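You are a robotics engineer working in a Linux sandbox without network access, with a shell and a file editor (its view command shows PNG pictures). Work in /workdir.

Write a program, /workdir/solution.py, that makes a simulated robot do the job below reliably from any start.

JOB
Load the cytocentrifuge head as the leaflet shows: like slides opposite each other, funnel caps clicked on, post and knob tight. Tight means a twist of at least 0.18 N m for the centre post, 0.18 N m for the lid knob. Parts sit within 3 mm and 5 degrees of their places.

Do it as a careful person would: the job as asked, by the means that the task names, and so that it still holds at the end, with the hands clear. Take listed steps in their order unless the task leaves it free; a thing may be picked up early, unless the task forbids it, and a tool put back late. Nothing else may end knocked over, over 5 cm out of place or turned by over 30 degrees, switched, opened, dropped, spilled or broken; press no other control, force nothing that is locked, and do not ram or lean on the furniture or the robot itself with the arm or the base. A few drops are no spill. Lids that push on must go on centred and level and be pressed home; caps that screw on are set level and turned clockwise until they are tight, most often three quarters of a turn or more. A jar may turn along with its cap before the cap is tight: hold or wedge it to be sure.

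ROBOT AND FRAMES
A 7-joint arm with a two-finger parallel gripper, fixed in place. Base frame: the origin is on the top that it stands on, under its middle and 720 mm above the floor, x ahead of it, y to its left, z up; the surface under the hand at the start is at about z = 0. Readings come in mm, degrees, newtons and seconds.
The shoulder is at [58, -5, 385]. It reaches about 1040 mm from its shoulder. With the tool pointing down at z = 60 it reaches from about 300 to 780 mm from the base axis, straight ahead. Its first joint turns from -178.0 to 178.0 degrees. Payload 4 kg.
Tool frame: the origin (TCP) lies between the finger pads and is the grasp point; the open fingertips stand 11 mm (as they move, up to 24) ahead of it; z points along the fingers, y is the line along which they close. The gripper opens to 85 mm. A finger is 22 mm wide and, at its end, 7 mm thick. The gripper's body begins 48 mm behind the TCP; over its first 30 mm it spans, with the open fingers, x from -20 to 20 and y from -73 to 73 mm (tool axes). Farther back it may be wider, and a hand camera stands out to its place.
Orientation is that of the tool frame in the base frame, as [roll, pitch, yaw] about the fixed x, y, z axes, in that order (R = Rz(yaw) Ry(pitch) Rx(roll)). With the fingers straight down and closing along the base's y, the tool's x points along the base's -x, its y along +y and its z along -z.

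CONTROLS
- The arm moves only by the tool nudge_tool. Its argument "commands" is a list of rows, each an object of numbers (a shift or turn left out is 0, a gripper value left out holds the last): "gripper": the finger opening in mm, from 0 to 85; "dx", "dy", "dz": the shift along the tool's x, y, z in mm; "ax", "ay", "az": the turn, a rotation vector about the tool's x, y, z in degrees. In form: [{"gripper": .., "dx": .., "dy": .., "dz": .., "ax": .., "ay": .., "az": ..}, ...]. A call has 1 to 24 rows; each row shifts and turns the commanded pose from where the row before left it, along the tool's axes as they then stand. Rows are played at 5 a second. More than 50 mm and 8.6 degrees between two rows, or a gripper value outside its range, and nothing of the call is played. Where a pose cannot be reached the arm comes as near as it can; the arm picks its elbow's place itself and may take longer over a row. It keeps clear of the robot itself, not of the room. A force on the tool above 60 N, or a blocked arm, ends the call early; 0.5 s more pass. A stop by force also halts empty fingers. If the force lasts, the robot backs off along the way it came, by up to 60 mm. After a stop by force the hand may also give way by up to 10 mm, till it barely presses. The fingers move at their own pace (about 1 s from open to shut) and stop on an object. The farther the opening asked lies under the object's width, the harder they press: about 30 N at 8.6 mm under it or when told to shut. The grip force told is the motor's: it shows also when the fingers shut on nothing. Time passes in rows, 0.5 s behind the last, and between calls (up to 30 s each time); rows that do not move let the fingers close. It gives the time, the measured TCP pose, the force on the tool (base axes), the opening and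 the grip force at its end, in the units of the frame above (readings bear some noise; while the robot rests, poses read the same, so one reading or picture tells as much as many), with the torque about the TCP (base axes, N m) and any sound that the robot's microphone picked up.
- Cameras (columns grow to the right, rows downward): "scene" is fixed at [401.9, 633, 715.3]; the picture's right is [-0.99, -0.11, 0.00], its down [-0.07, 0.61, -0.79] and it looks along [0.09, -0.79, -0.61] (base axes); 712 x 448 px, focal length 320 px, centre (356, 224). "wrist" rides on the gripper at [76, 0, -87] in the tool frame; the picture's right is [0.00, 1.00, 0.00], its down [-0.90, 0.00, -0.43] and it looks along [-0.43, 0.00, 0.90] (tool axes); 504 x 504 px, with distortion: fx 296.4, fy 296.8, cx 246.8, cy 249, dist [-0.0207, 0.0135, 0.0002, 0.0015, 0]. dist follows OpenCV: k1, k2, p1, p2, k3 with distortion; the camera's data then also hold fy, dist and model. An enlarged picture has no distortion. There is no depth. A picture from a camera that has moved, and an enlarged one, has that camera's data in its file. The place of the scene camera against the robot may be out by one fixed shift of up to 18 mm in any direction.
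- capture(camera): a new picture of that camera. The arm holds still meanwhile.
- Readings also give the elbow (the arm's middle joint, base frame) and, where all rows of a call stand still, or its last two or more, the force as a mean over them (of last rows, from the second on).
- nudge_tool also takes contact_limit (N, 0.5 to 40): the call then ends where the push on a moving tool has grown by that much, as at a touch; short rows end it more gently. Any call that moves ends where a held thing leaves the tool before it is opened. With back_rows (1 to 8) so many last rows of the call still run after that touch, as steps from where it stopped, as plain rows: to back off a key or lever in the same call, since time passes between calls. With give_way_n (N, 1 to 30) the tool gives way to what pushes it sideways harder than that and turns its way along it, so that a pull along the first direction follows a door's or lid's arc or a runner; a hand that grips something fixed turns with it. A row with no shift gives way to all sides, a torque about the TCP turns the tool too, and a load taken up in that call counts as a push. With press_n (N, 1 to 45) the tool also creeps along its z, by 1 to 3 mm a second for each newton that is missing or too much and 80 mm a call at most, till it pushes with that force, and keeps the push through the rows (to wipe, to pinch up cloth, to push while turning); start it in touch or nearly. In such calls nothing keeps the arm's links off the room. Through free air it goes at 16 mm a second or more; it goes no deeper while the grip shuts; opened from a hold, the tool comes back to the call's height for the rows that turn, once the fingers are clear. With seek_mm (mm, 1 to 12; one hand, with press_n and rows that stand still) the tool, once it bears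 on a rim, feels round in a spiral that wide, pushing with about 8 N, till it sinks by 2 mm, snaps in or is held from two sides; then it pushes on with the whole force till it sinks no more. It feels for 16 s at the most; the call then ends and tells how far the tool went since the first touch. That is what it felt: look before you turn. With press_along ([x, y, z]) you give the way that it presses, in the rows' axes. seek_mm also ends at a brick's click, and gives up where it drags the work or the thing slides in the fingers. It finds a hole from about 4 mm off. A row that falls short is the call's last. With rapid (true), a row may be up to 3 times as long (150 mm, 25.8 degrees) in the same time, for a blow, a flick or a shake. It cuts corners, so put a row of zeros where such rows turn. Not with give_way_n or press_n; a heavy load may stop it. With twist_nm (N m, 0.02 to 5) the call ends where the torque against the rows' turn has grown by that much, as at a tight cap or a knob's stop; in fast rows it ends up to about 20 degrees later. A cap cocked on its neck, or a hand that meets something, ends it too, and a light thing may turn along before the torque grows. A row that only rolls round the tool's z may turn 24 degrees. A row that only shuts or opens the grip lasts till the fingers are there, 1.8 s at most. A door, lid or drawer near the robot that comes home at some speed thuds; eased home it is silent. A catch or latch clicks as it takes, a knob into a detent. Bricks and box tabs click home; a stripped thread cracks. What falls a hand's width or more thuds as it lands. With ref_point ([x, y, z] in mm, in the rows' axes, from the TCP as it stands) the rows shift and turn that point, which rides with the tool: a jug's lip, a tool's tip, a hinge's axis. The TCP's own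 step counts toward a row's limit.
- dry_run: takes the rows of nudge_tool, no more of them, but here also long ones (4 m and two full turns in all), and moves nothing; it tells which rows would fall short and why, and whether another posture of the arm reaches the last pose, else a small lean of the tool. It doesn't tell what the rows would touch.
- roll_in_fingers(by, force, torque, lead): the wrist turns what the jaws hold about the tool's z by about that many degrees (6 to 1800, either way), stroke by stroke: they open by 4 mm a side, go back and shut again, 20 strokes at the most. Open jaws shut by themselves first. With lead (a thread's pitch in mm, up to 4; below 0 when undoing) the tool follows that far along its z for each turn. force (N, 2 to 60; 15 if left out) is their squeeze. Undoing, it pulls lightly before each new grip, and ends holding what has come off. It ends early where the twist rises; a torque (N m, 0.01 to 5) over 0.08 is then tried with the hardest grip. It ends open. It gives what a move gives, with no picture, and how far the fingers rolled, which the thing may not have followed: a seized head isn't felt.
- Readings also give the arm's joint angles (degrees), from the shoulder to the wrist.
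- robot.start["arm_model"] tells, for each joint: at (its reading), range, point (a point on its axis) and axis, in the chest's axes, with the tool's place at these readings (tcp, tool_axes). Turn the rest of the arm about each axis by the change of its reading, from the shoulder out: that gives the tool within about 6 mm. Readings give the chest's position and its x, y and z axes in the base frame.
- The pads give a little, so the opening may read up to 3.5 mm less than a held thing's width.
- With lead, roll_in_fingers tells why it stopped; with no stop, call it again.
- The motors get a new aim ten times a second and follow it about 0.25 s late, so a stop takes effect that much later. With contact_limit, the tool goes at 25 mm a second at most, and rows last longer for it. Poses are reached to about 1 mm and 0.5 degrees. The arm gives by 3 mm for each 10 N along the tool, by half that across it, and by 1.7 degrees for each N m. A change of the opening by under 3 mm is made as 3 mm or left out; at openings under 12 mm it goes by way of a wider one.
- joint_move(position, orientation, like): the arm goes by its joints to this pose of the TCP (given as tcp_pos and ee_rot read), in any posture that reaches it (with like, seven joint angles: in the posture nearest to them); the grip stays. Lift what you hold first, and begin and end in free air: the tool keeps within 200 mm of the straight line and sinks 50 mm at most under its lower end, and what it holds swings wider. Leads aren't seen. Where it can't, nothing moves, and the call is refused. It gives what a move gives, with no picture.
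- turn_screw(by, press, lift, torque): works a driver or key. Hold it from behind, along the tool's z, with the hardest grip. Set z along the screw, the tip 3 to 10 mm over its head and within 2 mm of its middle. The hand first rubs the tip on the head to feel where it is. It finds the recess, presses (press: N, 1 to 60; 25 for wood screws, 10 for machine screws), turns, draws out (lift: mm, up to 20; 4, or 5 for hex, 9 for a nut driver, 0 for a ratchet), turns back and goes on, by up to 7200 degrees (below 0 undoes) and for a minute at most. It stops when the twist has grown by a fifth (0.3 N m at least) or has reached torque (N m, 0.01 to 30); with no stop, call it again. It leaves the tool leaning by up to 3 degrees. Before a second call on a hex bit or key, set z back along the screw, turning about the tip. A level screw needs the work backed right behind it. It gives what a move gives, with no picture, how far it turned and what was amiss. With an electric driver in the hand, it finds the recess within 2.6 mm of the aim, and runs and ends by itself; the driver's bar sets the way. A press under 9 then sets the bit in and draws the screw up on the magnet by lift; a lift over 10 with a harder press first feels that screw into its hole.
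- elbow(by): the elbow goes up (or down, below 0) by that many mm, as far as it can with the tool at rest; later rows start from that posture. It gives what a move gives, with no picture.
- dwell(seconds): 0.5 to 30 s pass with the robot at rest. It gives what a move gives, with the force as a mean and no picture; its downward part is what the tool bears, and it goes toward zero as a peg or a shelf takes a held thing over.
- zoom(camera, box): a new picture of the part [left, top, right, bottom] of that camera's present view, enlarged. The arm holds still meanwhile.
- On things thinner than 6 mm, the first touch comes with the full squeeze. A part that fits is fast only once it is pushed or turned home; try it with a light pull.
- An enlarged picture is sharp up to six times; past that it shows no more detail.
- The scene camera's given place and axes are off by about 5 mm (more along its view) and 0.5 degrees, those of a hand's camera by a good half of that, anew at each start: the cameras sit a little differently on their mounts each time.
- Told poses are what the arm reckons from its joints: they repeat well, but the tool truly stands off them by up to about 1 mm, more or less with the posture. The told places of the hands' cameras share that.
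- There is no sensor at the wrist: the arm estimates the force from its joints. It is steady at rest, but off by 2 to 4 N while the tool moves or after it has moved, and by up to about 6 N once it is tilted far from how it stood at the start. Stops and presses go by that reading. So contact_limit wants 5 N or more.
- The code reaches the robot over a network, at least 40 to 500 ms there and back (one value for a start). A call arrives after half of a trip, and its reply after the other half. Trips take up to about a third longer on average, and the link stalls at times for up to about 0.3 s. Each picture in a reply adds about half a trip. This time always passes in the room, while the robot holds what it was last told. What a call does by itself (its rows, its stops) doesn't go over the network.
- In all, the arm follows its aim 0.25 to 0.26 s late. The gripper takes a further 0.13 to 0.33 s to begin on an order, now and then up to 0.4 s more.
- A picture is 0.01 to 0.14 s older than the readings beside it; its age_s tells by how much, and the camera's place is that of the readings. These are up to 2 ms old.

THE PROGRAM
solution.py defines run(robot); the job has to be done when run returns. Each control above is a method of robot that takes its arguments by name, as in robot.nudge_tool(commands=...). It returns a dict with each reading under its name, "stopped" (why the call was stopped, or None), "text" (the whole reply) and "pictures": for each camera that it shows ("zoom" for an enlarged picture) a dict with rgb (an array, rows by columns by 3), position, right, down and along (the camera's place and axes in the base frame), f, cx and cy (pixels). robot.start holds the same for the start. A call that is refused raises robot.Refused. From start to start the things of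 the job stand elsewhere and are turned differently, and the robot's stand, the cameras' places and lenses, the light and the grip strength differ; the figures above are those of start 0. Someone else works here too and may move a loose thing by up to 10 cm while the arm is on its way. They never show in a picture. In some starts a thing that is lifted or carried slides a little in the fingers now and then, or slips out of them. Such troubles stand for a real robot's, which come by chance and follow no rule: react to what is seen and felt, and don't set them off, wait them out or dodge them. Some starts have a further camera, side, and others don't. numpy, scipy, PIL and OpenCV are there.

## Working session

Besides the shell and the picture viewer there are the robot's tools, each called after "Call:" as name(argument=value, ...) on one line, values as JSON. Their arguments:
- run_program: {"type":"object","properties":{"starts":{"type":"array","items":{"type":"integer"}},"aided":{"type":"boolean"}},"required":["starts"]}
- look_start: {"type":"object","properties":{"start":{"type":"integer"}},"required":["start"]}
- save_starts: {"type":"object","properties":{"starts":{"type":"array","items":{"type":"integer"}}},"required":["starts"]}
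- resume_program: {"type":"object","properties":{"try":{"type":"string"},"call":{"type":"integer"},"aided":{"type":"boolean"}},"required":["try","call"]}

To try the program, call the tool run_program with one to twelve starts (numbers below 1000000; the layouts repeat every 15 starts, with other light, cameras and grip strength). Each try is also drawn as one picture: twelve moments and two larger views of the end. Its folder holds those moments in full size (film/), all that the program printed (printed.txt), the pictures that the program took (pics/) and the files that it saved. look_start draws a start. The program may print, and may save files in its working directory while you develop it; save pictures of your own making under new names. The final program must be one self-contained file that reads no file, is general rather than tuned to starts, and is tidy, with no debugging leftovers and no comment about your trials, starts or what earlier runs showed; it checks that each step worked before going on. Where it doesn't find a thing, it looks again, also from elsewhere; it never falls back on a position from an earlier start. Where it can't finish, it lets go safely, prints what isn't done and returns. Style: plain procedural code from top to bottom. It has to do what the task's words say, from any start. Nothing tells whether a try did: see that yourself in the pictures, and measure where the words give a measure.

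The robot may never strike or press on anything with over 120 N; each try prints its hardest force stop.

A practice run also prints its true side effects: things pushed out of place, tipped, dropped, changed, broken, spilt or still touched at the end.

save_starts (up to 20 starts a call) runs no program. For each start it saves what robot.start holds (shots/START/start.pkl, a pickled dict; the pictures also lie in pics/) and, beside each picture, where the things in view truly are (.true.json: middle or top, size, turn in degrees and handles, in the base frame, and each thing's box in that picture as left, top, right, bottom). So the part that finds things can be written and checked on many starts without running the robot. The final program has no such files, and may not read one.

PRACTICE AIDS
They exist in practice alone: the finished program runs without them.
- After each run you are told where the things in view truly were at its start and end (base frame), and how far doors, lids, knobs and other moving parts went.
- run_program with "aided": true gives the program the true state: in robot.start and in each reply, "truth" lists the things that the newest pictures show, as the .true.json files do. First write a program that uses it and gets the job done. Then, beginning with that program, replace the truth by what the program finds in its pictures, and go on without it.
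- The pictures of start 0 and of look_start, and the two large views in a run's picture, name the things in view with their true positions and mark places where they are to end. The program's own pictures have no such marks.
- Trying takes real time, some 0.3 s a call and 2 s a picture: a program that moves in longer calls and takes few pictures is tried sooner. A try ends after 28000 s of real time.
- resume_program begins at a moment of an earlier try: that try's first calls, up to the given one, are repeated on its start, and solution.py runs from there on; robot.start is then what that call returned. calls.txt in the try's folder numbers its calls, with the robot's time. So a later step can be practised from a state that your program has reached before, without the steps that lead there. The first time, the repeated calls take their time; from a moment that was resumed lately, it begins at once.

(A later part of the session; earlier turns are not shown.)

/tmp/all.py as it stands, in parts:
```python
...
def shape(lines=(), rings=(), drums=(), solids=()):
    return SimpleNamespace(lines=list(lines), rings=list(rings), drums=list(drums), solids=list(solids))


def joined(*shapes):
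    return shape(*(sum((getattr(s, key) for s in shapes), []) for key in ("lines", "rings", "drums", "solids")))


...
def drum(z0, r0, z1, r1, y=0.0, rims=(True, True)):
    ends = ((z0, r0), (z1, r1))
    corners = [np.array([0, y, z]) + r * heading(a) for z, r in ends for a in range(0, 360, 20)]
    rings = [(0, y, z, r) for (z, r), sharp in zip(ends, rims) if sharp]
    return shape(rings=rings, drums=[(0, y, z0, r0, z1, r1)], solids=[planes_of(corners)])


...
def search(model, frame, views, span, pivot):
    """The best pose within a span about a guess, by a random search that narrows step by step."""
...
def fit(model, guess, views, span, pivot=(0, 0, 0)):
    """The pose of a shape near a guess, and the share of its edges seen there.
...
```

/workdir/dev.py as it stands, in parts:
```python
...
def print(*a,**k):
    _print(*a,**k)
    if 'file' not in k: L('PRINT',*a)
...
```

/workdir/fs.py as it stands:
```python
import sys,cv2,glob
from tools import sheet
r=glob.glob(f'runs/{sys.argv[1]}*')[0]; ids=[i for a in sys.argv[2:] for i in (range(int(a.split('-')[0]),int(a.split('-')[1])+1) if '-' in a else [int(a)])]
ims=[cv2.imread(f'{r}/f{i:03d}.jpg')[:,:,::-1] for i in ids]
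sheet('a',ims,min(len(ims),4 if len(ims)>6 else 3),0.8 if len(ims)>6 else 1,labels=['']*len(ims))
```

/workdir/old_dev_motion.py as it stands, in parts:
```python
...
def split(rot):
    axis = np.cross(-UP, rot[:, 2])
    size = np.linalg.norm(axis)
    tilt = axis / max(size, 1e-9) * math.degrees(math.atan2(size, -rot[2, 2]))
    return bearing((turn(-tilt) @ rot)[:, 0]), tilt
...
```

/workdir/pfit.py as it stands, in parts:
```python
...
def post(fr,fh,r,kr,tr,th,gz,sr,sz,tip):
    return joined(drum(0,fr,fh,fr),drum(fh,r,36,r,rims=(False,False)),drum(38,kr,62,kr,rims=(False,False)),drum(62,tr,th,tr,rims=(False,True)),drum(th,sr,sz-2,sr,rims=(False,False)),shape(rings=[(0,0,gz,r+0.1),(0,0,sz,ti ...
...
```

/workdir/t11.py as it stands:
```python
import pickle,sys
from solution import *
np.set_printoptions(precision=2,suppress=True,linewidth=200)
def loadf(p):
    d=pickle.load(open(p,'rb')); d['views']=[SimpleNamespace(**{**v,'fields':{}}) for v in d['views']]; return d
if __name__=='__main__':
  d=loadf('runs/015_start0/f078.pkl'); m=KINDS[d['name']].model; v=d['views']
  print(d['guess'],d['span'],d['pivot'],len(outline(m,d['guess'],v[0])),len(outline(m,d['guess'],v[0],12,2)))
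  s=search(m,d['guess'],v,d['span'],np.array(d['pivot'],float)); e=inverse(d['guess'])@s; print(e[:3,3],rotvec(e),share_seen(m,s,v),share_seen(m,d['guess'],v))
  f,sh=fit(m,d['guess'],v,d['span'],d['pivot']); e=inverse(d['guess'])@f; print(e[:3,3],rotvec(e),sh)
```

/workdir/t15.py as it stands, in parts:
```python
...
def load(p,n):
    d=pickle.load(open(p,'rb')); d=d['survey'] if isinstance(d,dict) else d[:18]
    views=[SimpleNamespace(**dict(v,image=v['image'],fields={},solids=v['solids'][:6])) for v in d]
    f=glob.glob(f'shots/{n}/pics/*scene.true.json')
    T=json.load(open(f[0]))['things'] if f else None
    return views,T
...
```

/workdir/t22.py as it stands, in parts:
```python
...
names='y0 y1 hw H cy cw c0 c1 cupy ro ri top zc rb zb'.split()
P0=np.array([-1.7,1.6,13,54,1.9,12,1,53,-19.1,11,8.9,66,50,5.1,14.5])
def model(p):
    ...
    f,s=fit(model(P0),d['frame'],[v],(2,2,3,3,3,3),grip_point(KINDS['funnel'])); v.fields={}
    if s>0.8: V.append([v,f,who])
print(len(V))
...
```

```bash
cd /workdir && grep -E "LOWERED (lid|cap)|stands_in lid" runs/017_*/log.txt runs/021_*/log.txt | grep -v "LOWERED cap" | cut -c6-120; for r in 15 16; do echo == $r; grep -n -E "TAKE funnel \(-135, 3" -A22 runs/021_start$r/log.txt | grep -E "FIT|LOWERED|TAKE" | head -8 | cut -c1-150; done
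```

```text
017_start12/log.txt:392   LOWERED lid [0.3 0.2 0.2] [ 0.3  0.1 -0.1]
017_start12/log.txt:395   FIT 140 stands_in lid 0.89 d [ 1.1 -0.5  0.3] [0. 0. 0.] at [458.8 -74.9  32.6] y13.3 til
017_start13/log.txt:413   LOWERED lid [ 0.7 -0.5 -0.1] [-0.2 -0.1 -0. ]
017_start13/log.txt:416   FIT 142 stands_in lid 0.86 d [0.7 0.3 1.1] [0. 0. 0.] at [577.2  33.5  33.1] y16.8 tilt0.
017_start4/log.txt:404   LOWERED lid [-0.4 -0.6 -0.3] [-0.1  0.3 -0. ]
017_start4/log.txt:407   FIT 139 stands_in lid 0.77 d [ 1.1 -0.5  0.8] [0. 0. 0.] at [451.5 -26.4  32.8] y55.1 tilt
017_start5/log.txt:398   LOWERED lid [-0.5  0.5  4.2] [ 0.2 -0.   0. ]
017_start5/log.txt:407   LOWERED lid [ 0.4 -0.3 -0.6] [ 0.  -0.1  0.1]
017_start5/log.txt:410   FIT 148 stands_in lid 0.79 d [ 0.5 -0.1  0.5] [0. 0. 0.] at [524.8 -43.5  32.1] y30.3 tilt
017_start6/log.txt:417   LOWERED lid [ 0.2 -0.  -0.8] [-0.  -0.1  0.4]
017_start6/log.txt:420   FIT 132 stands_in lid 0.83 d [ 0.5 -0.6  1.3] [0. 0. 0.] at [501.4 -57.2  32.7] y15.7 tilt
017_start7/log.txt:397   LOWERED lid [ 1.2 -0.1 -0.8] [ 0.1 -0.   0. ]
017_start7/log.txt:400   FIT 135 stands_in lid 0.77 d [ 0.  -0.5  0.6] [0. 0. 0.] at [560.3 -77.8  32. ] y14.9 tilt
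017_start8/log.txt:404   LOWERED lid [ 0.9 -0.3 -0.3] [-0.1 -0.1 -0.1]
017_start8/log.txt:407   FIT 140 stands_in lid 0.67 d [0.4 0.4 0.6] [0. 0. 0.] at [548.3 -16.4  32.5] y17.8 tilt0.0
017_start9/log.txt:390   LOWERED lid [ 0.1 -0.9 -0.1] [-0.1  0.2  0.1]
017_start9/log.txt:393   FIT 138 stands_in lid 0.68 d [1.1 0.1 1. ] [0. 0. 0.] at [501.6 -73.3  33. ] y18.4 tilt0.0
021_start17/log.txt:419   LOWERED lid [-1.1  0.3 -1. ] [-0.1  0.1  0.1]
021_start17/log.txt:422   FIT 143 stands_in lid 0.71 d [ 2.2 -1.7  3.3] [0. 0. 0.] at [524.8 -42.9  34.5] y14.6 til
021_start18/log.txt:521   LOWERED lid [-0.2 -2.8  0.7] [-0.  -0.2 -0.3]
021_start18/log.txt:524   FIT 172 stands_in lid 0.63 d [-0.1 -1.  -1.9] [0. 0. 0.] at [582.4   9.9  31. ] y30.2 til
021_start18/log.txt:526   FIT 173 stands_in lid 0.71 d [ 0.6 -1.1  0.2] [0. 0. 0.] at [583.5   9.3  31.2] y30.2 til
021_start18/log.txt:529   FIT 174 stands_in lid 0.60 d [ 0.5  2.4 -1.2] [0. 0. 0.] at [582.7  11.5  30. ] y30.2 til
021_start21/log.txt:465   LOWERED lid [ 0.7 -0.2 -0.6] [-0.2 -0.1  0.2]
021_start21/log.txt:468   FIT 149 stands_in lid 0.66 d [ 0.2 -0.4  2. ] [0. 0. 0.] at [502.2 -57.4  33.6] y30.3 til
021_start22/log.txt:449   LOWERED lid [ 1.5 -0.7 -0.5] [-0.2 -0.1  0.3]
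021_start22/log.txt:452   FIT 152 stands_in lid 0.70 d [-0.1  0.1  0. ] [0. 0. 0.] at [560.  -77.3  31.8] y15.2 til
021_start25/log.txt:426   LOWERED lid [ 1.2 -0.7 -0.8] [-0.  -0.2  0.2]
021_start25/log.txt:429   FIT 143 stands_in lid 0.64 d [-0.1 -0.4  0.5] [0. 0. 0.] at [518.1 -56.2  32. ] y27.7 til
021_start26/log.txt:516   LOWERED lid [ 0.3 -0.5 -0. ] [0.  0.1 0.1]
021_start26/log.txt:519   FIT 194 stands_in lid 0.75 d [ 0.9 -0.1  0.3] [0. 0. 0.] at [559.8  -7.   32.5] y31.0 til
021_start27/log.txt:434   LOWERED lid [-0.1 -0.2 -0.2] [ 0.  -0.1 -0.2]
021_start27/log.txt:437   FIT 148 stands_in lid 0.68 d [ 0.9 -1.3  2.5] [0. 0. 0.] at [524.2 -43.4  34.5] y29.4 til
== 15
324:278 TAKE funnel (-135, 30, 0)
330-284   FIT 91 measure_hold funnel 0.71 d [ 2.6  1.7 -0.8] [-0.  -0.  -1.4] at [727.6 -77.9  57.2] y137.4 tilt0.1
331-284   FIT 92 measure_hold funnel 0.78 d [-1.  -3.1 -0.4] [-4.1  3.8 -4.7] at [733.5 -76.7  57.6] y133.9 tilt5.7
335-287   LOWERED funnel [-3.6 -2.3 11.1] [-0.4  0.3 -0.1]
338-290   FIT 93 measure_hold funnel 0.79 d [-0.8 -0.4  1.6] [0.  0.  1.7] at [730.7 -79.   59.6] y140.1 tilt0.1
339-290   FIT 94 measure_hold funnel 0.82 d [-2.6 -0.9  1.9] [-0.4  1.9  0.5] at [732.3 -79.8  59.8] y138.8 tilt1.8
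342-292   LOWERED funnel [-2.  -0.5 11.8] [-0.1  0.3  0.1]
345-295   FIT 95 measure_hold funnel 0.82 d [ 0.4 -0.1  0.9] [-0.   0.  -2.8] at [730.2 -77.6  58.6] y135.8 tilt0.2
== 16
361:325 TAKE funnel (-135, 36, 0)
367-331   FIT 107 measure_hold funnel 0.93 d [ 1.1 -0.1 -1.7] [-0.  -0.  -7.7] at [781.4 -49.9  56.9] y124.8 tilt0.3
370-333   LOWERED funnel [-1.1 -2.2 10.2] [-0.3  0.1  0.1]
373-336   FIT 108 measure_hold funnel 0.86 d [-0.4 -0.   0.8] [0.  0.  1.9] at [781.5 -51.2  58.8] y134.6 tilt0.3
376-338   LOWERED funnel [-2.9 -3.1  8.4] [-0.4  0.3  0.2]
379-341   FIT 109 measure_hold funnel 0.86 d [ 0.1 -0.7 -0.9] [-0.  -0.  -1.7] at [782.4 -49.9  57.4] y130.8 tilt0.1
382-343   LOWERED funnel [-2.5 -3.1  7.9] [-0.2  0.6 -0.2]
426:393 TAKE funnel (-135, 34, 0)
```

```bash
cd /workdir && sed -i 's/P0=np.array(\[-1.7,1.6,13,54,1.9,12,1,53,/P0=np.array([-1.8,1.7,13,53.9,1.9,12.5,1.6,53,/; s/if s>0.8: V.append/print("%.2f"%s,end=" ")\n    if s>0.72: V.append/; s/+\[d for d in D if d\[2\]!=.measure_hold.\]\[:30\]//; s/\[:50\]/[:70]/; s/for who in (.measure_hold.,.measure_loose.)/for who in ("measure_hold",)/' t22.py && python3 t22.py
```

```text
0.94 0.90 0.81 0.94 0.99 0.96 0.89 0.89 0.92 0.93 0.97 0.96 0.89 0.96 0.92 0.90 0.97 0.97 0.92 0.91 0.99 0.95 0.95 0.90 0.89 0.90 0.97 0.98 0.98 0.88 0.92 0.89 0.94 0.98 0.98 0.97 0.95 0.94 0.90 0.95 0.94 0.90 0.94 0.93 0.88 0.92 0.97 0.98 0.95 0.72 0.97 0.89 0.94 0.91 0.87 0.95 0.93 0.92 0.96 0.97 0.91 0.87 0.94 0.93 0.94 0.91 0.93 0.90 0.97 0.96 70
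0 0.297 y0 -1.78 y1 1.74 hw 13.00 H 53.92 cy 1.90 cw 12.51 c0 1.35 c1 53.09 cupy -18.86 ro 10.88 ri 8.84 top 66.00 zc 49.69 rb 5.31 zb 14.47
1 0.190 y0 -1.76 y1 1.75 hw 13.00 H 53.91 cy 1.90 cw 12.52 c0 1.14 c1 53.08 cupy -18.75 ro 10.84 ri 8.81 top 66.00 zc 49.54 rb 5.45 zb 14.44
2 0.181 y0 -1.75 y1 1.76 hw 13.00 H 53.90 cy 1.90 cw 12.53 c0 0.92 c1 53.07 cupy -18.70 ro 10.81 ri 8.80 top 66.00 zc 49.43 rb 5.53 zb 14.43
3 0.182 y0 -1.73 y1 1.77 hw 13.00 H 53.90 cy 1.90 cw 12.54 c0 0.67 c1 53.05 cupy -18.66 ro 10.79 ri 8.78 top 66.00 zc 49.35 rb 5.57 zb 14.43
measure_hold [ -0.2    0.28 110.05] [ 1.32  1.04 25.18]
[0.01 0.01 0.   0.02 0.   0.01 0.04 0.02 0.02 0.01 0.01 0.   0.08 0.06 0.35]
```

```bash
cd /workdir && grep -n -E "TAKE funnel \((45|15|60)" -A9 runs/021_start2[25]/log.txt runs/016_start3/log.txt | grep -E "FIT|TAKE" | cut -c1-150
```

```text
runs/021_start22/log.txt:322:276 TAKE funnel (45, -26, 3)
runs/021_start22/log.txt-328-282   FIT 98 measure_hold funnel 0.86 d [-0.9  0.1 -0.3] [ 0.   0.  -0.3] at [ 765.4 -121.9   58. ] y137.4 tilt0.2
runs/021_start25/log.txt:307:267 TAKE funnel (45, -20, 3)
runs/021_start25/log.txt-313-273   FIT 92 measure_hold funnel 0.84 d [-0.9 -1.4 -1.1] [0.  0.  0.5] at [754.9 -94.4  57.4] y136.3 tilt0.1
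runs/021_start25/log.txt:343:294 TAKE funnel (45, -34, 0)
runs/021_start25/log.txt-349-300   FIT 103 measure_hold funnel 0.88 d [-2.  -2.  -1.2] [-0.  -0.  -0.3] at [755.7 -95.3  56.7] y135.1 tilt0.3
runs/016_start3/log.txt:266:257 TAKE funnel (60, -24, 0)
runs/016_start3/log.txt-268-259   FIT 69 grip funnel 0.97 d [-0.4 -1.1  0. ] [0.  0.  0.9] at [ 876.7 -123.5    4. ] y137.5 tilt0.0
runs/016_start3/log.txt-273-264   FIT 70 measure_hold funnel 0.76 d [ 2.2 -0.4 -0.8] [-0.   0.  -2.6] at [772.3 -27.3  57.7] y135.5 tilt0.4
runs/016_start3/log.txt-274-264   FIT 71 measure_hold funnel 0.96 d [ 0.4 -2.  -1.7] [-0.7  1.8 -4.5] at [774.7 -27.2  56.9] y133.6 tilt1.7
runs/016_start3/log.txt:300:285 TAKE funnel (15, -36, 3)
runs/016_start3/log.txt-302-287   FIT 77 grip funnel 0.99 d [-0.1 -0.8  0. ] [0.  0.  0.1] at [ 927.7 -171.1    4. ] y137.2 tilt0.0
runs/016_start3/log.txt-307-292   FIT 78 measure_hold funnel 0.90 d [ 0.6 -0.3  0. ] [ 0.   0.  -0.3] at [773.3 -28.3  57.4] y137.4 tilt0.1
```

```bash
cd /workdir && python3 - <<'EOF'
from t11 import *
ims=[]
for r,n in (('021_start22',98),('021_start25',103),('016_start3',78),('021_start15',91),('021_start16',107),('021_start17',143)):
    d=loadf(f'runs/{r}/f{n:03d}.pkl'); i=d['views'][0].image; i=((i/np.percentile(i,99.5)).clip(0,1)**0.9*255).astype(np.uint8)
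    if n==143: i=cv2.imread(f'runs/{r}/f{n:03d}.jpg')[:,:,::-1]
    ims.append(cv2.resize(i[:,:,::-1],(600,600),interpolation=cv2.INTER_CUBIC))
cv2.imwrite('v/a.png',np.vstack([np.hstack(ims[:3]),np.hstack(ims[3:])]))
EOF
```

```text
(no output)
```

View /workdir/v/a.png

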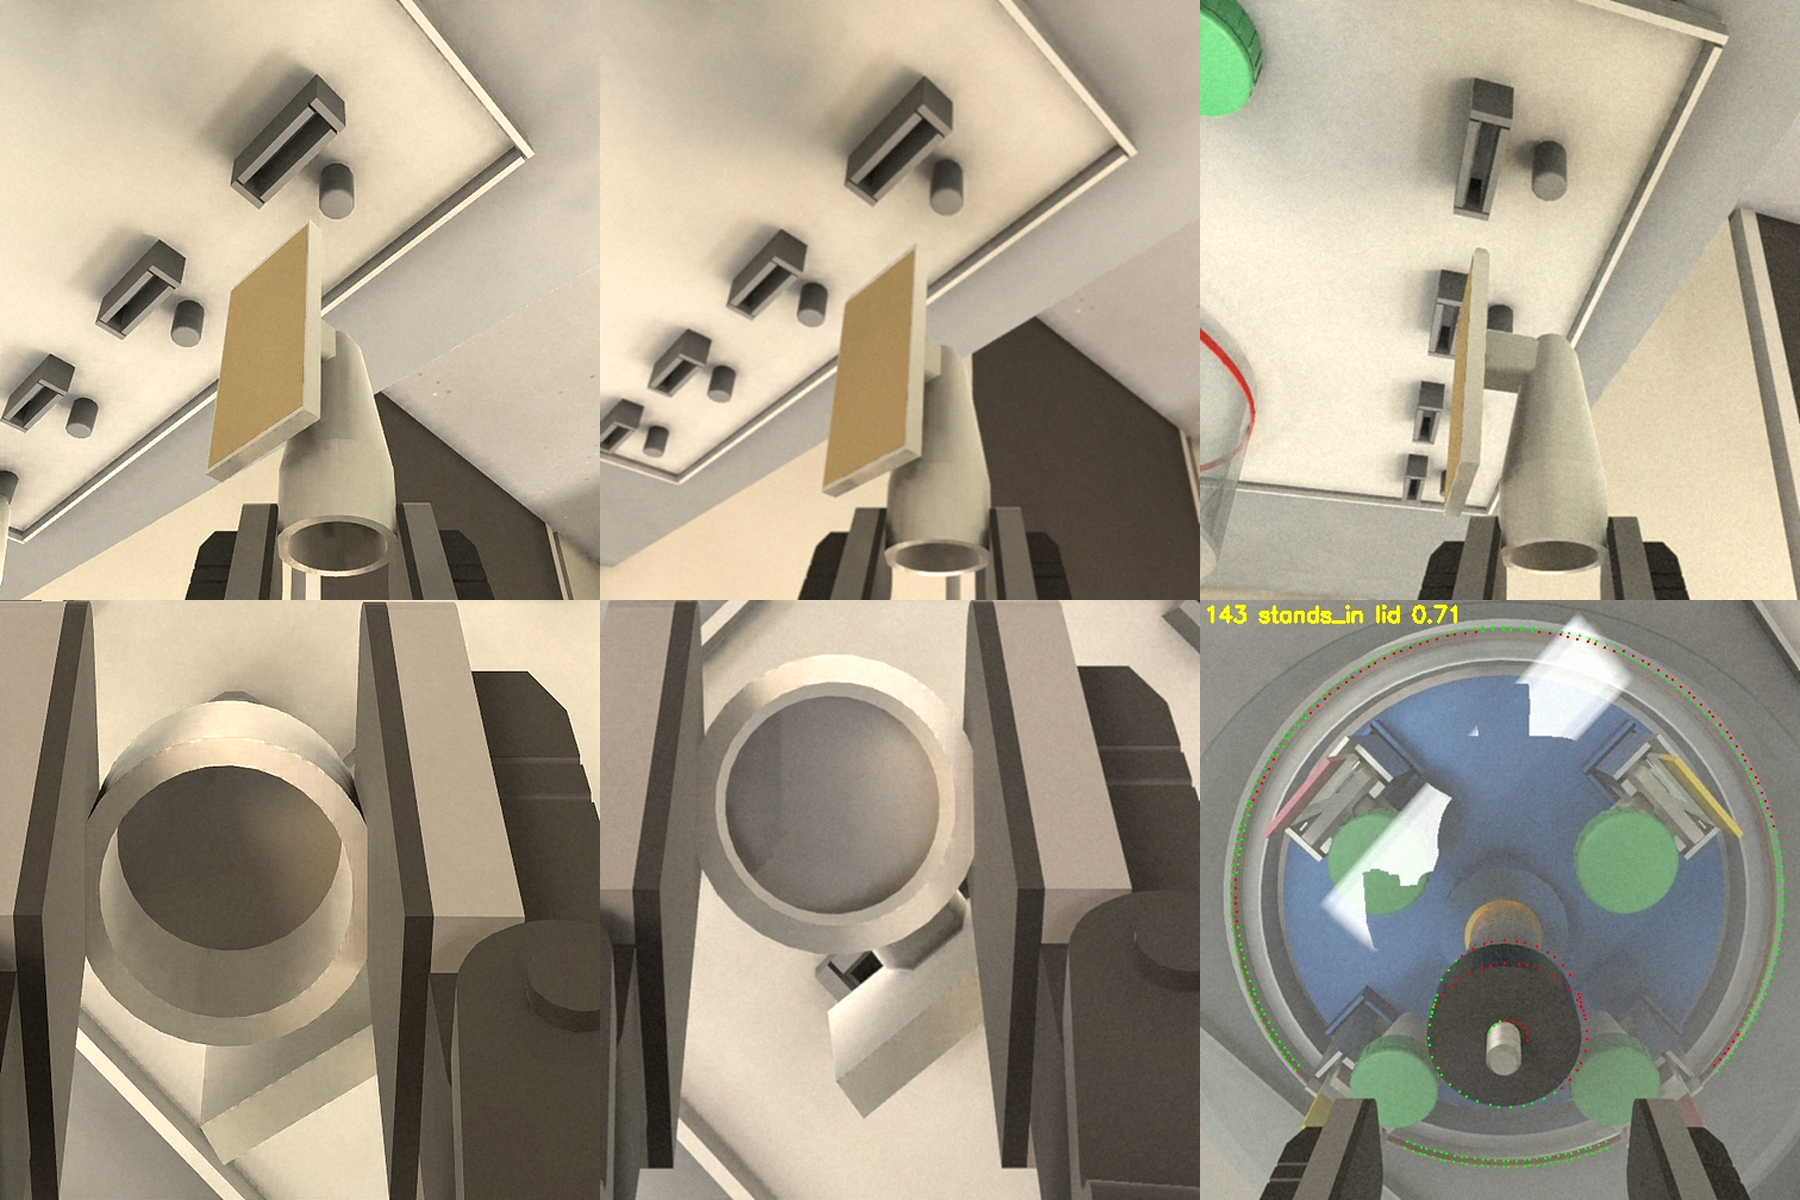

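```bash
cd /workdir && python3 - <<'EOF'
from t11 import *
import glob,re
HUBL=joined(drum(77,19,95,19),shape(rings=[(0,0,95,4.7)]))
for run in sorted(glob.glob('runs/017_*')+glob.glob('runs/021_*')):
    L=open(run+'/log.txt').read(); m=re.search(r'FIT (\d+) stands_in lid',L)
    if not m: continue
    d=loadf(f'{run}/f{int(m[1]):03d}.pkl'); w=pickle.load(open(run+'/state_caps.pkl','rb'))[0]; post=[t for t in w['things'] if t.kind=='post'][0].frame
    f,s=fit(HUBL,d['guess'],d['views'],d['span'],d['pivot']); print(run[5:],'%.2f'%s,f[:3,3]-post[:3,3]+(0,0,4.3),'| old',d['frame'][:3,3]-post[:3,3]+(0,0,4.3))
EOF
```

```text
017_start12 0.96 [-0.12  0.08 -0.39] | old [ 0.38 -0.11  0.45]
017_start13 0.88 [-0.01  0.11 -0.39] | old [0.85 0.17 0.92]
017_start4 0.88 [ 0.58 -0.17 -0.64] | old [ 1.31 -0.17  0.58]
017_start5 1.00 [ 0.27 -0.12 -1.29] | old [ 0.99 -0.06 -0.1 ]
017_start6 1.00 [ 0.18 -0.25 -0.68] | old [ 0.76 -0.38  0.5 ]
017_start7 0.96 [ 0.41 -0.4  -0.87] | old [ 0.7  -0.33 -0.19]
017_start8 0.89 [ 0.12  0.17 -0.87] | old [0.81 0.26 0.27]
017_start9 0.93 [ 0.42 -0.23 -0.6 ] | old [ 1.2  -0.4   0.82]
021_start17 0.85 [-0.97 -0.25 -1.21] | old [ 1.14 -1.08  2.34]
021_start18 1.00 [ 2.25 -3.25  0.36] | old [ 0.95 -3.47 -1.2 ]
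021_start21 0.88 [ 0.08 -0.68 -0.58] | old [ 1.35 -0.74  1.38]
021_start22 1.00 [ 0.53 -0.42 -1.25] | old [ 0.77 -0.36 -0.43]
021_start25 0.96 [ 0.84 -0.34 -1.42] | old [ 1.24 -0.31 -0.24]
021_start26 0.92 [ 0.14 -0.12 -0.55] | old [ 0.64 -0.01  0.3 ]
021_start27 1.00 [-0.74 -1.05 -0.81] | old [ 0.98 -1.54  2.28]
```

```bash
cd /workdir && sed -n '500,560p' runs/021_start18/log.txt | cut -c1-170; head -c 1500 runs/021_start18/printed.txt
```

```text
451 nudge_tool 4  t1075/2180 [546.1  48.7 161.1] F [-0.1  1.1  1.6] Tz -0.08 op 37.3 0.0 J [ 27  45  35  97 -32  49 -22] 
452   FIT 152 stands_in cap 0.81 d [-1.6  0.2  1.2] [0. 0. 0.] at [547.5  48.   83.3] y-28.7 tilt0.0
453 nudge_tool 4  t1077/2183 [547.3  47.8 125.2] F [ 1.1 -0.1  1.4] Tz 0.03 op 0.0 26.9 J [ 25  48  32  98 -34  44 -20] 
454 nudge_tool 11 {'contact_limit': 6} t1080/2188 [548.3  47.6 117.2] F [ 1.3 -1.7  3.3] Tz 0.06 op 0.0 24.7 J [ 25  49  31  98 -35  43 -20] stopped in row 10: the force 
455 nudge_tool 2  t1081/2192 [549.4  47.1 116.5] F [ 0.9 -2.3  7.4] Tz 0.05 op 0.0 25.1 J [ 25  49  31  98 -35  43 -20] 
456 nudge_tool 2  t1082/2196 [549.9  46.6 116.1] F [ 1.5 -3.9 11.9] Tz 0.09 op 0.0 25.6 J [ 24  49  31  98 -35  43 -20] 
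457 nudge_tool 2  t1083/2200 [549.3  47.4 115.7] F [ 1.9 -4.2 16. ] Tz 0.06 op 0.0 25.1 J [ 25  49  31  98 -35  42 -20] 
458 nudge_tool 2  t1084/2204 [549.4  47.4 114.6] F [ 2.4 -4.8 19.5] Tz 0.05 op 0.0 24.5 J [ 25  49  31  98 -36  42 -19] 
459 nudge_tool 2  t1086/2208 [549.6  47.3 114.4] F [ 2.  -5.7 24.6] Tz 0.04 op 0.0 24.6 J [ 24  49  31  99 -36  42 -19] 
460 nudge_tool 2  t1087/2213 [549.5  46.2 114.4] F [ 1.5 -6.4 29.2] Tz 0.00 op 0.0 25.3 J [ 24  49  31  99 -36  42 -19]  heard: snap
461 nudge_tool 7  t1089/2219 [548.4  47.9 161.6] F [-0.4 -0.5  0.9] Tz -0.13 op 0.0 27.0 J [ 26  44  34  97 -31  49 -22] 
462   FIT 153 stands_in cap 0.81 d [0.6 0.2 1. ] [0. 0. 0.] at [547.8  48.1  82.5] y-28.6 tilt0.0
463 nudge_tool 11  t1093/2227 [ 640.2 -156.3   83.6] F [1.7 1.5 2.4] Tz 0.00 op 46.4 0.1 J [ -2  61  26  72 -30  53  14] 
464   FIT 154 measure_loose cap 0.62 d [ 0.5 -0.5  0. ] [0. 0. 0.] at [ 641.3 -156.9    4. ] y-6.0 tilt0.0
464 TAKE cap (-15, 0, 0)
465 nudge_tool 5 {'contact_limit': 12} t1098/2234 [ 641.3 -156.8   28.5] F [ 0.3 -0.8  1.6] Tz -0.07 op 46.4 0.1 J [ -3  67  25  71 -31  48  14] 
466 nudge_tool 3  t1100/2238 [ 641.4 -156.8   28.8] F [ 0.3 -0.7  1.8] Tz -0.07 op 27.3 34.9 J [ -3  67  25  71 -31  48  14] 
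467 nudge_tool 5  t1101/2240 [ 641.4 -156.9   42.6] F [ 2.6 -0.7  0.6] Tz -0.21 op 27.3 34.9 J [ -3  65  25  72 -30  50  14] 
468 nudge_tool 4  t1103/2243 [ 641.2 -157.    63.4] F [1.2 0.4 0.6] Tz -0.08 op 27.3 34.8 J [ -3  63  26  72 -29  51  13] 
469 nudge_tool 13  t1106/2249 [616.  -21.9 190.6] F [ 0.7 -0.9  1.7] Tz -0.04 op 27.3 34.8 J [ 16  48  35  81 -30  60 -20] 
470   FIT 155 head_stands_still plate 0.77 d [0.1 0.1 0.5] [0.  0.  0.1] at [581.6  13.4  12.5] y-44.4 tilt0.0
471 nudge_tool 6  t1109/2255 [616.2 -22.1 156.2] F [-0.5  0.5  1.6] Tz -0.07 op 27.3 35.0 J [ 16  51  33  82 -31  56 -19] 
472   FIT 156 measure_hold cap 0.66 d [0.4 0.3 0.5] [0. 0. 0.] at [616.5 -22.  131.9] y-28.8 tilt0.2
472   FIT 157 measure_hold cap 0.75 d [-0.4  0.5 -0.2] [ 1.8  5.9 -0. ] at [616.  -21.4 131.3] y-28.7 tilt6.3
472   FIT 158 insert funnel 0.75 d [-1.4 -0.5 -0. ] [0.  0.  0.9] at [630.8 -33.5  24. ] y-133.1 tilt0.0
473 nudge_tool 3  t1111/2260 [616.9 -20.2 118.9] F [0.3 0.  0.5] Tz 0.11 op 27.3 35.0 J [ 15  55  31  83 -32  52 -18] 
474 nudge_tool 17 {'contact_limit': 9} t1115/2271 [617.1 -20.4 106.7] F [ 0.8 -0.3  3.1] Tz 0.10 op 27.3 34.7 J [ 15  56  31  83 -33  50 -18] stopped in row 13: the force
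474   LOWERED cap [0.5 0.3 0.9] [-0.2 -0.1 -0.2]
475 nudge_tool 3  t1117/2275 [617.1 -20.3 106.6] F [ 0.9 -0.2  1.8] Tz 0.10 op 37.5 0.0 J [ 15  56  31  83 -32  50 -18] 
476 nudge_tool 4  t1118/2276 [616.3 -19.8 161.3] F [0.7 0.4 0.6] Tz 0.04 op 37.5 0.1 J [ 16  51  33  82 -30  56 -20] 
477   FIT 159 stands_in cap 0.81 d [ 0.2 -0.1  1.1] [0. 0. 0.] at [617.5 -20.7  83.5] y-28.3 tilt0.0
478 nudge_tool 4  t1120/2279 [617.8 -20.4 124.3] F [ 0.9 -0.5  1.6] Tz 0.02 op 0.0 28.3 J [ 14  54  30  83 -32  52 -18] 
479 nudge_tool 10 {'contact_limit': 6} t1123/2285 [618.2 -20.1 116.8] F [-0.4  0.   3.8] Tz 0.13 op 0.0 25.0 J [ 14  55  30  83 -32  51 -18] stopped in row 9: the force o
480 nudge_tool 2  t1124/2290 [618.4 -20.2 116.5] F [-1.6  0.2  7.8] Tz 0.13 op 0.0 25.3 J [ 14  55  30  83 -32  51 -18] 
481 nudge_tool 2  t1125/2294 [618.7 -20.  116.4] F [-3.3  0.5 12.8] Tz 0.13 op 0.0 25.0 J [ 14  55  30  83 -32  51 -18] 
482 nudge_tool 2  t1126/2298 [618.5 -19.3 114.8] F [-3.7  0.8 15.3] Tz 0.09 op 0.0 24.8 J [ 14  55  30  83 -32  51 -18]  heard: snap
483 nudge_tool 7  t1128/2303 [617.4 -20.4 161.1] F [ 1.6 -0.4  1.1] Tz 0.00 op 0.0 28.1 J [ 15  51  31  82 -29  56 -20] 
484   FIT 160 stands_in cap 0.79 d [0.4 0.  0.4] [0. 0. 0.] at [617.3 -20.7  81.9] y-28.1 tilt0.0
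485 nudge_tool 10  t1133/2311 [ 603.7 -198.2   83. ] F [ 0.4 -0.5  1.3] Tz 0.08 op 45.9 0.0 J [ -8  58  23  78 -26  48  17] 
486   FIT 161 measure_loose cap 0.62 d [-0.3 -0.1  0. ] [0. 0. 0.] at [ 603.  -198.8    4. ] y-6.0 tilt0.0
486 TAKE cap (-15, 0, 0)
487 nudge_tool 5 {'contact_limit': 12} t1137/2317 [ 603.2 -198.3   29. ] F [1.7 0.5 1.5] Tz -0.01 op 45.9 0.1 J [ -9  64  22  78 -29  44  19] 
488 nudge_tool 3  t1139/2320 [ 603.3 -198.3   29.2] F [1.7 0.5 1.8] Tz -0.01 op 27.3 35.0 J [ -9  64  22  78 -29  44  19] 
489 nudge_tool 4  t1141/2323 [ 603.5 -198.8   43. ] F [ 1.9 -0.3  1.1] Tz -0.12 op 27.3 35.0 J [ -9  63  22  78 -28  45  19] 
490 nudge_tool 4  t1142/2325 [ 602.9 -198.8   64.2] F [ 0.7 -1.1  1.2] Tz -0.05 op 27.3 34.6 J [ -8  60  23  78 -28  47  19] 
491 nudge_tool 17  t1146/2334 [616.2  50.2 189.5] F [-0.3 -0.5  1.9] Tz 0.04 op 27.3 34.9 J [10 46 10 79 -9 56 47] 
492   FIT 162 head_stands_still plate 0.85 d [-0.3  0.4  0.4] [0.  0.  0.1] at [581.5  13.8  12.4] y-44.4 tilt0.0
493 nudge_tool 6  t1149/2341 [616.4  49.6 155.6] F [0.6 0.1 1.4] Tz 0.08 op 27.3 35.2 J [10 49  9 81 -9 51 47] 
494   FIT 163 measure_hold cap 0.72 d [0.4 0.8 0.9] [0. 0. 0.] at [616.2  49.8 131.3] y60.5 tilt0.3
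494   FIT 164 measure_hold cap 0.83 d [-0.8  1.2 -0.2] [ 1.6  6.1 -0. ] at [615.2  49.  130.2] y60.6 tilt6.6
494   FIT 165 insert funnel 0.80 d [-0.1 -1.6 -0. ] [ 0.   0.  -0.1] at [628.7  61.9  24. ] y-44.7 tilt0.0
495 nudge_tool 3  t1152/2346 [614.8  47.6 118.5] F [0.4 0.2 1.7] Tz 0.07 op 27.3 34.2 J [ 10  52  10  83 -11  47  50] 
496 nudge_tool 3  t1153/2349 [615.2  48.5 118.4] F [ 0.4 -0.2  1.7] Tz 0.07 op 27.3 34.6 J [ 10  52  10  82 -11  47  49] 
497 nudge_tool 17 {'contact_limit': 9} t1156/2359 [616.3  48.9 107.4] F [0.8 0.3 2. ] Tz 0.17 op 27.3 35.3 J [ 10  53  10  82 -11  45  49] stopped in row 13: the force on
497   LOWERED cap [ 1.2 -0.4  1.7] [-0.1 -0.1 -0.2]
498 nudge_tool 3  t1158/2363 [616.   48.  107.3] F [1.7 0.5 0.5] Tz 0.13 op 37.5 0.1 J [ 10  53  10  83 -11  45  49] 
499 nudge_tool 4  t1160/2365 [614.8  46.8 162.1] F [-0.1  0.4  1. ] Tz -0.11 op 37.5 0.1 J [ 10  48  10  82 -10  51  48] 
500   FIT 166 stands_in cap 0.81 d [-0.7 -0.1  0.7] [0. 0. 0.] at [616.   48.5  83.8] y60.1 tilt0.0
501 nudge_tool 4  t1162/2368 [615.3  48.7 124.3] F [1.  1.2 1.7] Tz -0.04 op 0.0 27.7 J [ 10  51  10  82 -10  48  48] 
502 nudge_tool 10 {'contact_limit': 6} t1164/2375 [616.   48.4 117.2] F [ 1.2 -0.1  1.5] Tz 0.02 op 0.0 24.8 J [ 10  52  10  82 -10  47  48] stopped in row 9: the force o
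503 nudge_tool 2  t1165/2380 [616.5  48.6 117. ] F [ 0.  -0.1  5.8] Tz 0.01 op 0.0 24.4 J [ 10  52  10  82 -10  47  48] 
the clip is not where it was
the cap is not where it was
the head is loaded
real 2771 s
```

```bash
cd /workdir && grep -n -B14 -A40 "LOWERED lid" runs/021_start18/log.txt | cut -c1-150 | grep -E "FIT|LOWERED|TAKE|roll|PRINT|contact"; python3 fs.py 021_start18 169-174
```

```text
569-511   FIT 168 measure_loose lid 1.00 d [-0.2 -0.7  0. ] [0. 0. 0.] at [ 764.6 -251.5    4. ] y6.0 tilt0.0
570-511 TAKE lid (-30, 6, 0)
571-512 nudge_tool 5 {'contact_limit': 12} t1181/2413 [ 763.  -250.6  107. ] F [1.1 0.  1.5] Tz 0.01 op 56.4 0.0 J [-15  76  23  28 -23  72   2] 
576-517   FIT 169 head_stands_still plate 0.80 d [-0.3  0.3  0.7] [0.  0.  0.1] at [581.4  13.8  12.7] y-44.5 tilt0.0
578-519   FIT 170 measure_hold lid 0.94 d [0.3 0.2 0.8] [0. 0. 0.] at [581.4  14.3 104.7] y30.5 tilt0.1
579-519   FIT 171 insert post 0.91 d [-0.5 -0.5  0. ] [0. 0. 0.] at [580.7  13.3  36.5] y-44.5 tilt0.0
581-521 nudge_tool 23 {'contact_limit': 9} t1200/2445 [579.5  10.5 135.2] F [ 1.4  2.3 -1.3] Tz -0.14 op 35.9 34.9 J [ 11  44  16  98 -21  34  17] sto
582:521   LOWERED lid [-0.2 -2.8  0.7] [-0.  -0.2 -0.3]
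585-524   FIT 172 stands_in lid 0.63 d [-0.1 -1.  -1.9] [0. 0. 0.] at [582.4   9.9  31. ] y30.2 tilt0.0
587-526   FIT 173 stands_in lid 0.71 d [ 0.6 -1.1  0.2] [0. 0. 0.] at [583.5   9.3  31.2] y30.2 tilt0.0
590-529   FIT 174 stands_in lid 0.60 d [ 0.5  2.4 -1.2] [0. 0. 0.] at [582.7  11.5  30. ] y30.2 tilt0.0
594-532   FIT 175 measure_loose knob 0.80 d [ 0.3 -0.3  0. ] [0. 0. 0.] at [287.2 273.8   4. ] y-6.0 tilt0.0
595-532 TAKE knob (60, 0, 0)
596-533 nudge_tool 5 {'contact_limit': 12} t1228/2481 [286.9 273.8  34.6] F [-0.2  0.1  1.5] Tz 0.02 op 51.6 0.1 J [ 50  50   1 124  -7   6  11] 
601-538   FIT 176 head_stands_still plate 0.86 d [3.5 0.5 0.6] [ 0.   0.  -1.6] at [584.3  11.3  12.6] y-46.1 tilt0.0
603-540   FIT 177 measure_hold knob 0.80 d [0.6 0.2 1. ] [0. 0. 0.] at [581.5  13.3 183.3] y-59.4 tilt0.2
604-540   FIT 178 insert post 0.91 d [4.3 0.9 0. ] [0. 0. 0.] at [584.5  10.9  36.5] y-44.5 tilt0.0
606-542 nudge_tool 20 {'contact_limit': 9} t1247/2514 [584.4  10.8 161.4] F [ 1.9 -0.2  1.3] Tz 0.18 op 33.2 35.2 J [ 13  45  20  89 -19  49  15] stop
607-542   LOWERED knob [0.5 0.2 4.1] [0.  0.1 0.2]
610-545   FIT 179 stands_in knob 0.89 d [-0.2 -0.1  0.6] [0. 0. 0.] at [584.6  10.7 132.1] y-59.3 tilt0.0
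612-547   FIT 180 inspect knob 0.91 d [0.3 0.3 4.8] [0. 0. 0.] at [584.9  10.8 132.3] y-59.5 tilt0.0
613-548 nudge_tool 5 {'contact_limit': 12} t1257/2527 [585.   10.4 162.4] F [ 1.2 -0.4  1.8] Tz 0.20 op 52.1 0.1 J [ 12  45  19  89 -18  49  14] 
615-550 roll_in_fingers 0 {'by': 1800, 'force': 30, 'torque': 0.33, 'lead': 1.25} t1326/2699 [583.4  11.3 157.2] F [0.7 0.6 0.5] Tz -0.07 op 50.0 0.0 
616-551 roll_in_fingers 0 {'by': 1800, 'force': 30, 'torque': 0.33, 'lead': 1.25} t1354/2765 [584.3  11.  156.7] F [1.9 0.9 0.8] Tz -0.03 op 49.7 0.0 
619-554   FIT 181 stands_in knob 0.78 d [0.5 0.8 2.3] [0. 0. 0.] at [583.6  10.2 128.7] y178.6 tilt0.0
622-555 PRINT the head is loaded
```

View /workdir/v/a.png

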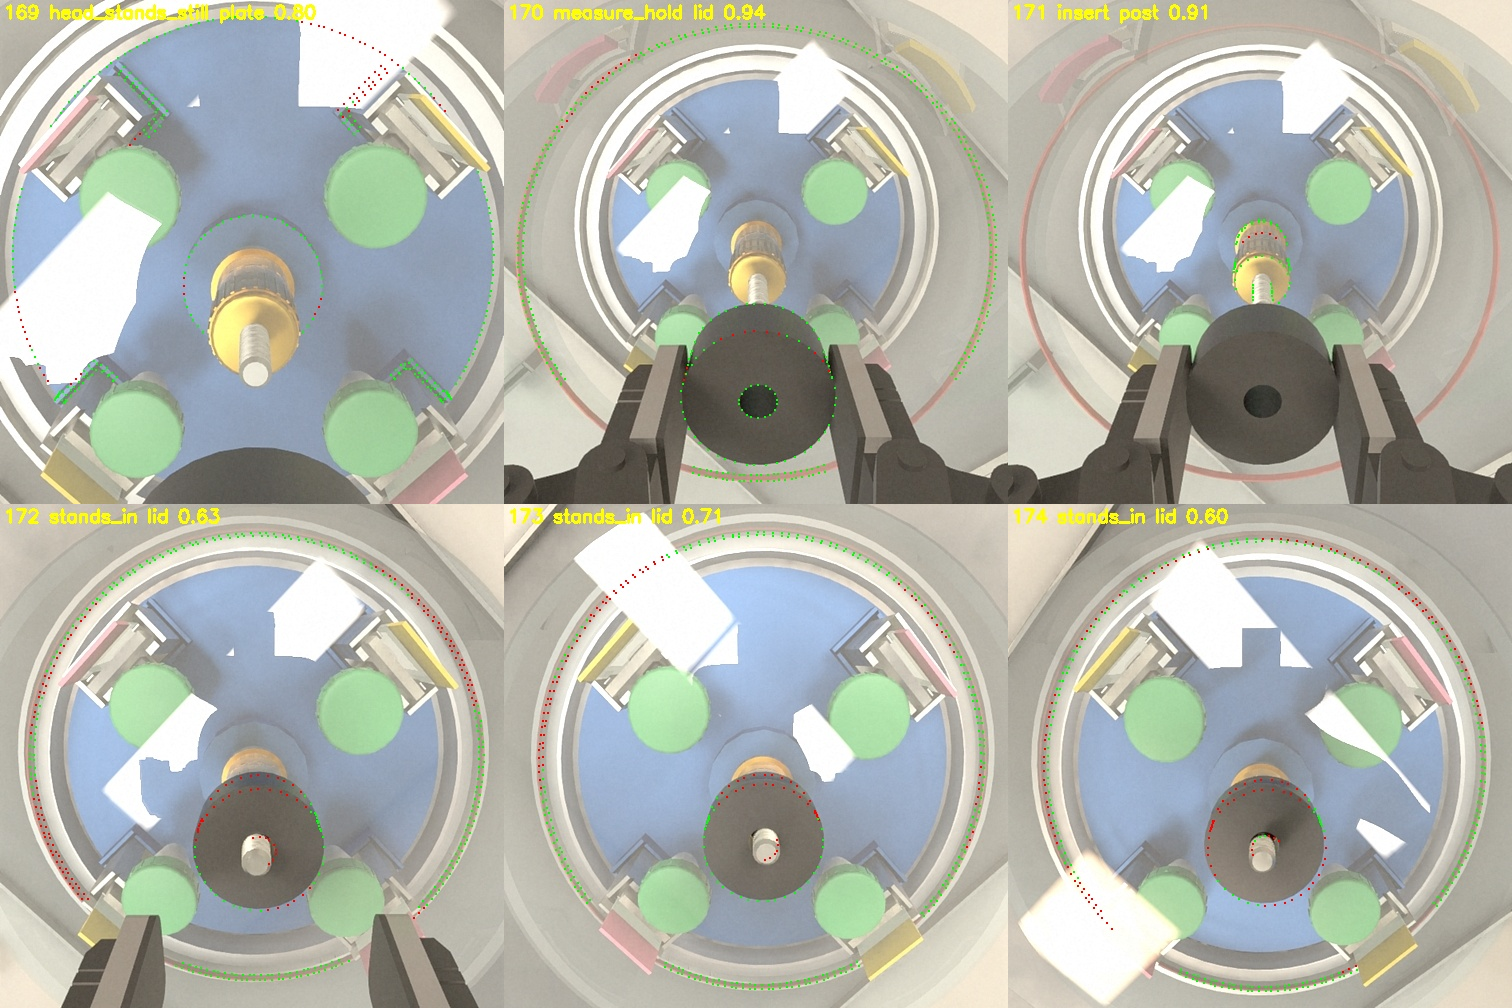

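```bash
cd /workdir && cat > t24.py <<'EOF'
import glob,re,collections,numpy as np,sys
S=collections.defaultdict(dict)
for run in sorted(sum((glob.glob('runs/'+a+'_*') for a in sys.argv[1:]),[])):
    for l in open(run+'/log.txt'):
        m=re.match(r'(\d+) +FIT (\d+) (\w+) (\w+) (\S+)',l)
        if m:
            k=(run,m[1]); d=S[m[3],m[4]]; d[k]=max(d.get(k,(0,)),(float(m[5]),run[5:].replace('start',''),int(m[2])))
for k,v in sorted(S.items()):
    a=sorted(v.values()); print(*k,len(a),'med %.2f'%np.median([x[0] for x in a]),' '.join('%.2f(%s:%d)'%x for x in a[:5] if x[0]<0.72))
EOF
python3 t24.py 017 021
```

```text
calibrate bowl 104 med 0.96 0.30(017_13:1) 0.34(017_12:1) 0.56(021_16:0) 0.62(021_16:2)
head_stands_still bowl 19 med 0.96 
head_stands_still plate 347 med 0.85 
insert clip 156 med 0.93 0.41(021_29:87) 0.45(021_29:90) 0.52(021_29:109) 0.61(021_29:112) 0.63(021_29:177)
insert funnel 63 med 0.93 
insert plate 95 med 0.97 
insert post 32 med 0.91 0.68(017_4:138)
inspect knob 15 med 0.91 
inspect post 19 med 0.88 
measure_hold cap 63 med 0.82 0.70(021_27:140)
measure_hold clip 76 med 0.85 
measure_hold funnel 131 med 0.90 0.44(021_29:115) 0.44(021_29:117) 0.56(021_26:138)
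measure_hold knob 16 med 0.85 
measure_hold lid 16 med 0.93 
measure_hold plate 19 med 0.91 
measure_hold post 19 med 0.88 
measure_hold slide 76 med 0.88 
measure_loose cap 81 med 0.79 0.33(021_18:57) 0.35(021_18:58) 0.44(017_4:120) 0.56(021_18:145) 0.58(021_18:138)
measure_loose clip 124 med 0.94 0.28(021_26:50) 0.37(021_26:71) 0.40(021_18:56) 0.44(021_22:16) 0.46(021_22:14)
measure_loose funnel 413 med 0.49 0.00(017_10:11) 0.00(017_10:14) 0.26(021_29:530) 0.29(021_29:506) 0.31(021_29:479)
measure_loose knob 16 med 0.85 
measure_loose lid 56 med 0.84 0.00(021_21:9) 0.00(021_21:10) 0.31(021_21:7) 0.40(021_21:8)
measure_loose plate 36 med 0.90 0.70(017_5:16)
measure_loose post 39 med 0.89 
measure_loose slide 108 med 1.00 0.41(021_18:22) 0.61(021_18:23)
stands_in cap 120 med 0.81 0.70(017_4:118)
stands_in clip 76 med 0.94 
stands_in funnel 73 med 0.87 
stands_in knob 30 med 0.86 
stands_in lid 17 med 0.71 0.60(021_18:174) 0.63(021_18:172) 0.64(021_25:143) 0.66(021_21:149) 0.67(017_8:140)
stands_in plate 19 med 0.90 
stands_in post 38 med 0.89 0.64(021_26:43)
stands_in slide 83 med 0.71 0.50(021_21:78) 0.52(021_25:56) 0.53(017_8:60) 0.53(021_25:67) 0.53(021_29:53)
```

```bash
cd /workdir && cat > fs2.py <<'EOF'
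import sys,cv2,numpy as np
ims=[]
for a in sys.argv[1:]:
    r,n=a.split(':'); r=r.replace('_','_start'); ims.append(cv2.resize(cv2.imread(f'runs/{r}/f{int(n):03d}.jpg'),(480,480),interpolation=cv2.INTER_AREA))
c=4 if len(ims)>6 else 3
while len(ims)%c: ims.append(ims[0]*0)
cv2.imwrite('v/a.png',np.vstack([np.hstack(ims[i:i+c]) for i in range(0,len(ims),c)]))
EOF
python3 fs2.py 021_18:145 021_18:138 021_18:57 021_18:22 021_21:78 021_25:56 017_8:60 021_16:2; grep -E "FIT (56|57|58|59|60|61|22|23|24) |THINGS|PRINT" runs/021_start18/log.txt | cut -c1-420
```

```text
58   FIT 22 measure_loose slide 0.41 d [9.8 3.6 0. ] [ 2.6  0.  18.4] at [ 237.6 -131.3    4. ] y152.6 tilt2.6
60   FIT 23 measure_loose slide 0.61 d [10.   2.1  0. ] [  1.4  -0.  -13.8] at [ 238.4 -130.1    4. ] y120.4 tilt1.4
62   FIT 24 measure_loose clip 0.60 d [2.3 1.7 0. ] [0.  0.  4.1] at [351.8 331.7   4. ] y132.0 tilt0.0
62 THINGS plate[353. 131.] y42 0.83; post[216. 211.] y6 0.83; knob[287. 274.] y0 1.00; cap[ 680. -115.] y6 1.00; cap[ 603. -199.] y6 1.00; cap[718. -72.] y6 0.96; cap[ 641. -156.] y6 0.71; lid[ 764. -251.] y-6 0.92; funnel[ 927. -170.] y137 0.85; funnel[ 876. -123.] y137 0.85; funnel[773. -28.] y138 0.85; funnel[824. -75.] y137 0.80; slide[396. 276.] y132 0.92; slide[442. 223.] y131 0.72; slide[488. 171.] y131 0.50; 
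156   FIT 56 measure_loose clip 0.40 d [4.2 5.5 0. ] [0.  0.  4.2] at [358.7 332.3   4. ] y-43.8 tilt0.0
156 PRINT the clip is not where it was
186   FIT 57 measure_loose cap 0.33 d [-1.8 -2.5  0. ] [0. 0. 0.] at [-47.2 307.6   4. ] y-6.0 tilt0.0
188   FIT 58 measure_loose cap 0.35 d [-8.7 -0.6  0. ] [0. 0. 0.] at [-53.8 310.2   4. ] y-6.0 tilt0.0
191   FIT 59 measure_loose cap 0.95 d [-0.8  0.3  0. ] [0. 0. 0.] at [ 641.1 -156.5    4. ] y6.0 tilt0.0
193   FIT 60 measure_loose funnel 0.97 d [0.1 0.8 0. ] [ 0.   0.  -0.7] at [ 927.4 -170.2    4. ] y137.4 tilt0.0
193   FIT 61 measure_loose funnel 0.97 d [-6.7 -0.3  0. ] [ 0.   0.  19.3] at [ 927.4 -170.2    4. ] y137.4 tilt0.0
205 THINGS knob[287. 274.] y0 0.96; cap[ 603. -199.] y-6 1.00; cap[718. -72.] y-6 0.95; cap[ 680. -115.] y6 0.90; cap[ 641. -157.] y6 0.71; lid[ 764. -251.] y6 0.96; funnel[ 927. -170.] y137 0.85; funnel[ 876. -123.] y137 0.85; funnel[773. -28.] y137 0.85; funnel[824. -75.] y137 0.78; slide[396. 276.] y132 0.89; slide[350. 330.] y130 0.88; slide[442. 223.] y131 0.72; slide[488. 171.] y131 0.67; clip[396. 370.] y132 0
406 PRINT the cap is not where it was
435 THINGS knob[287. 274.] y-6 0.96; cap[ 603. -199.] y-6 1.00; cap[ 680. -115.] y6 0.97; cap[ 641. -156.] y-6 0.71; lid[ 765. -251.] y6 0.94;
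555 PRINT the head is loaded
```

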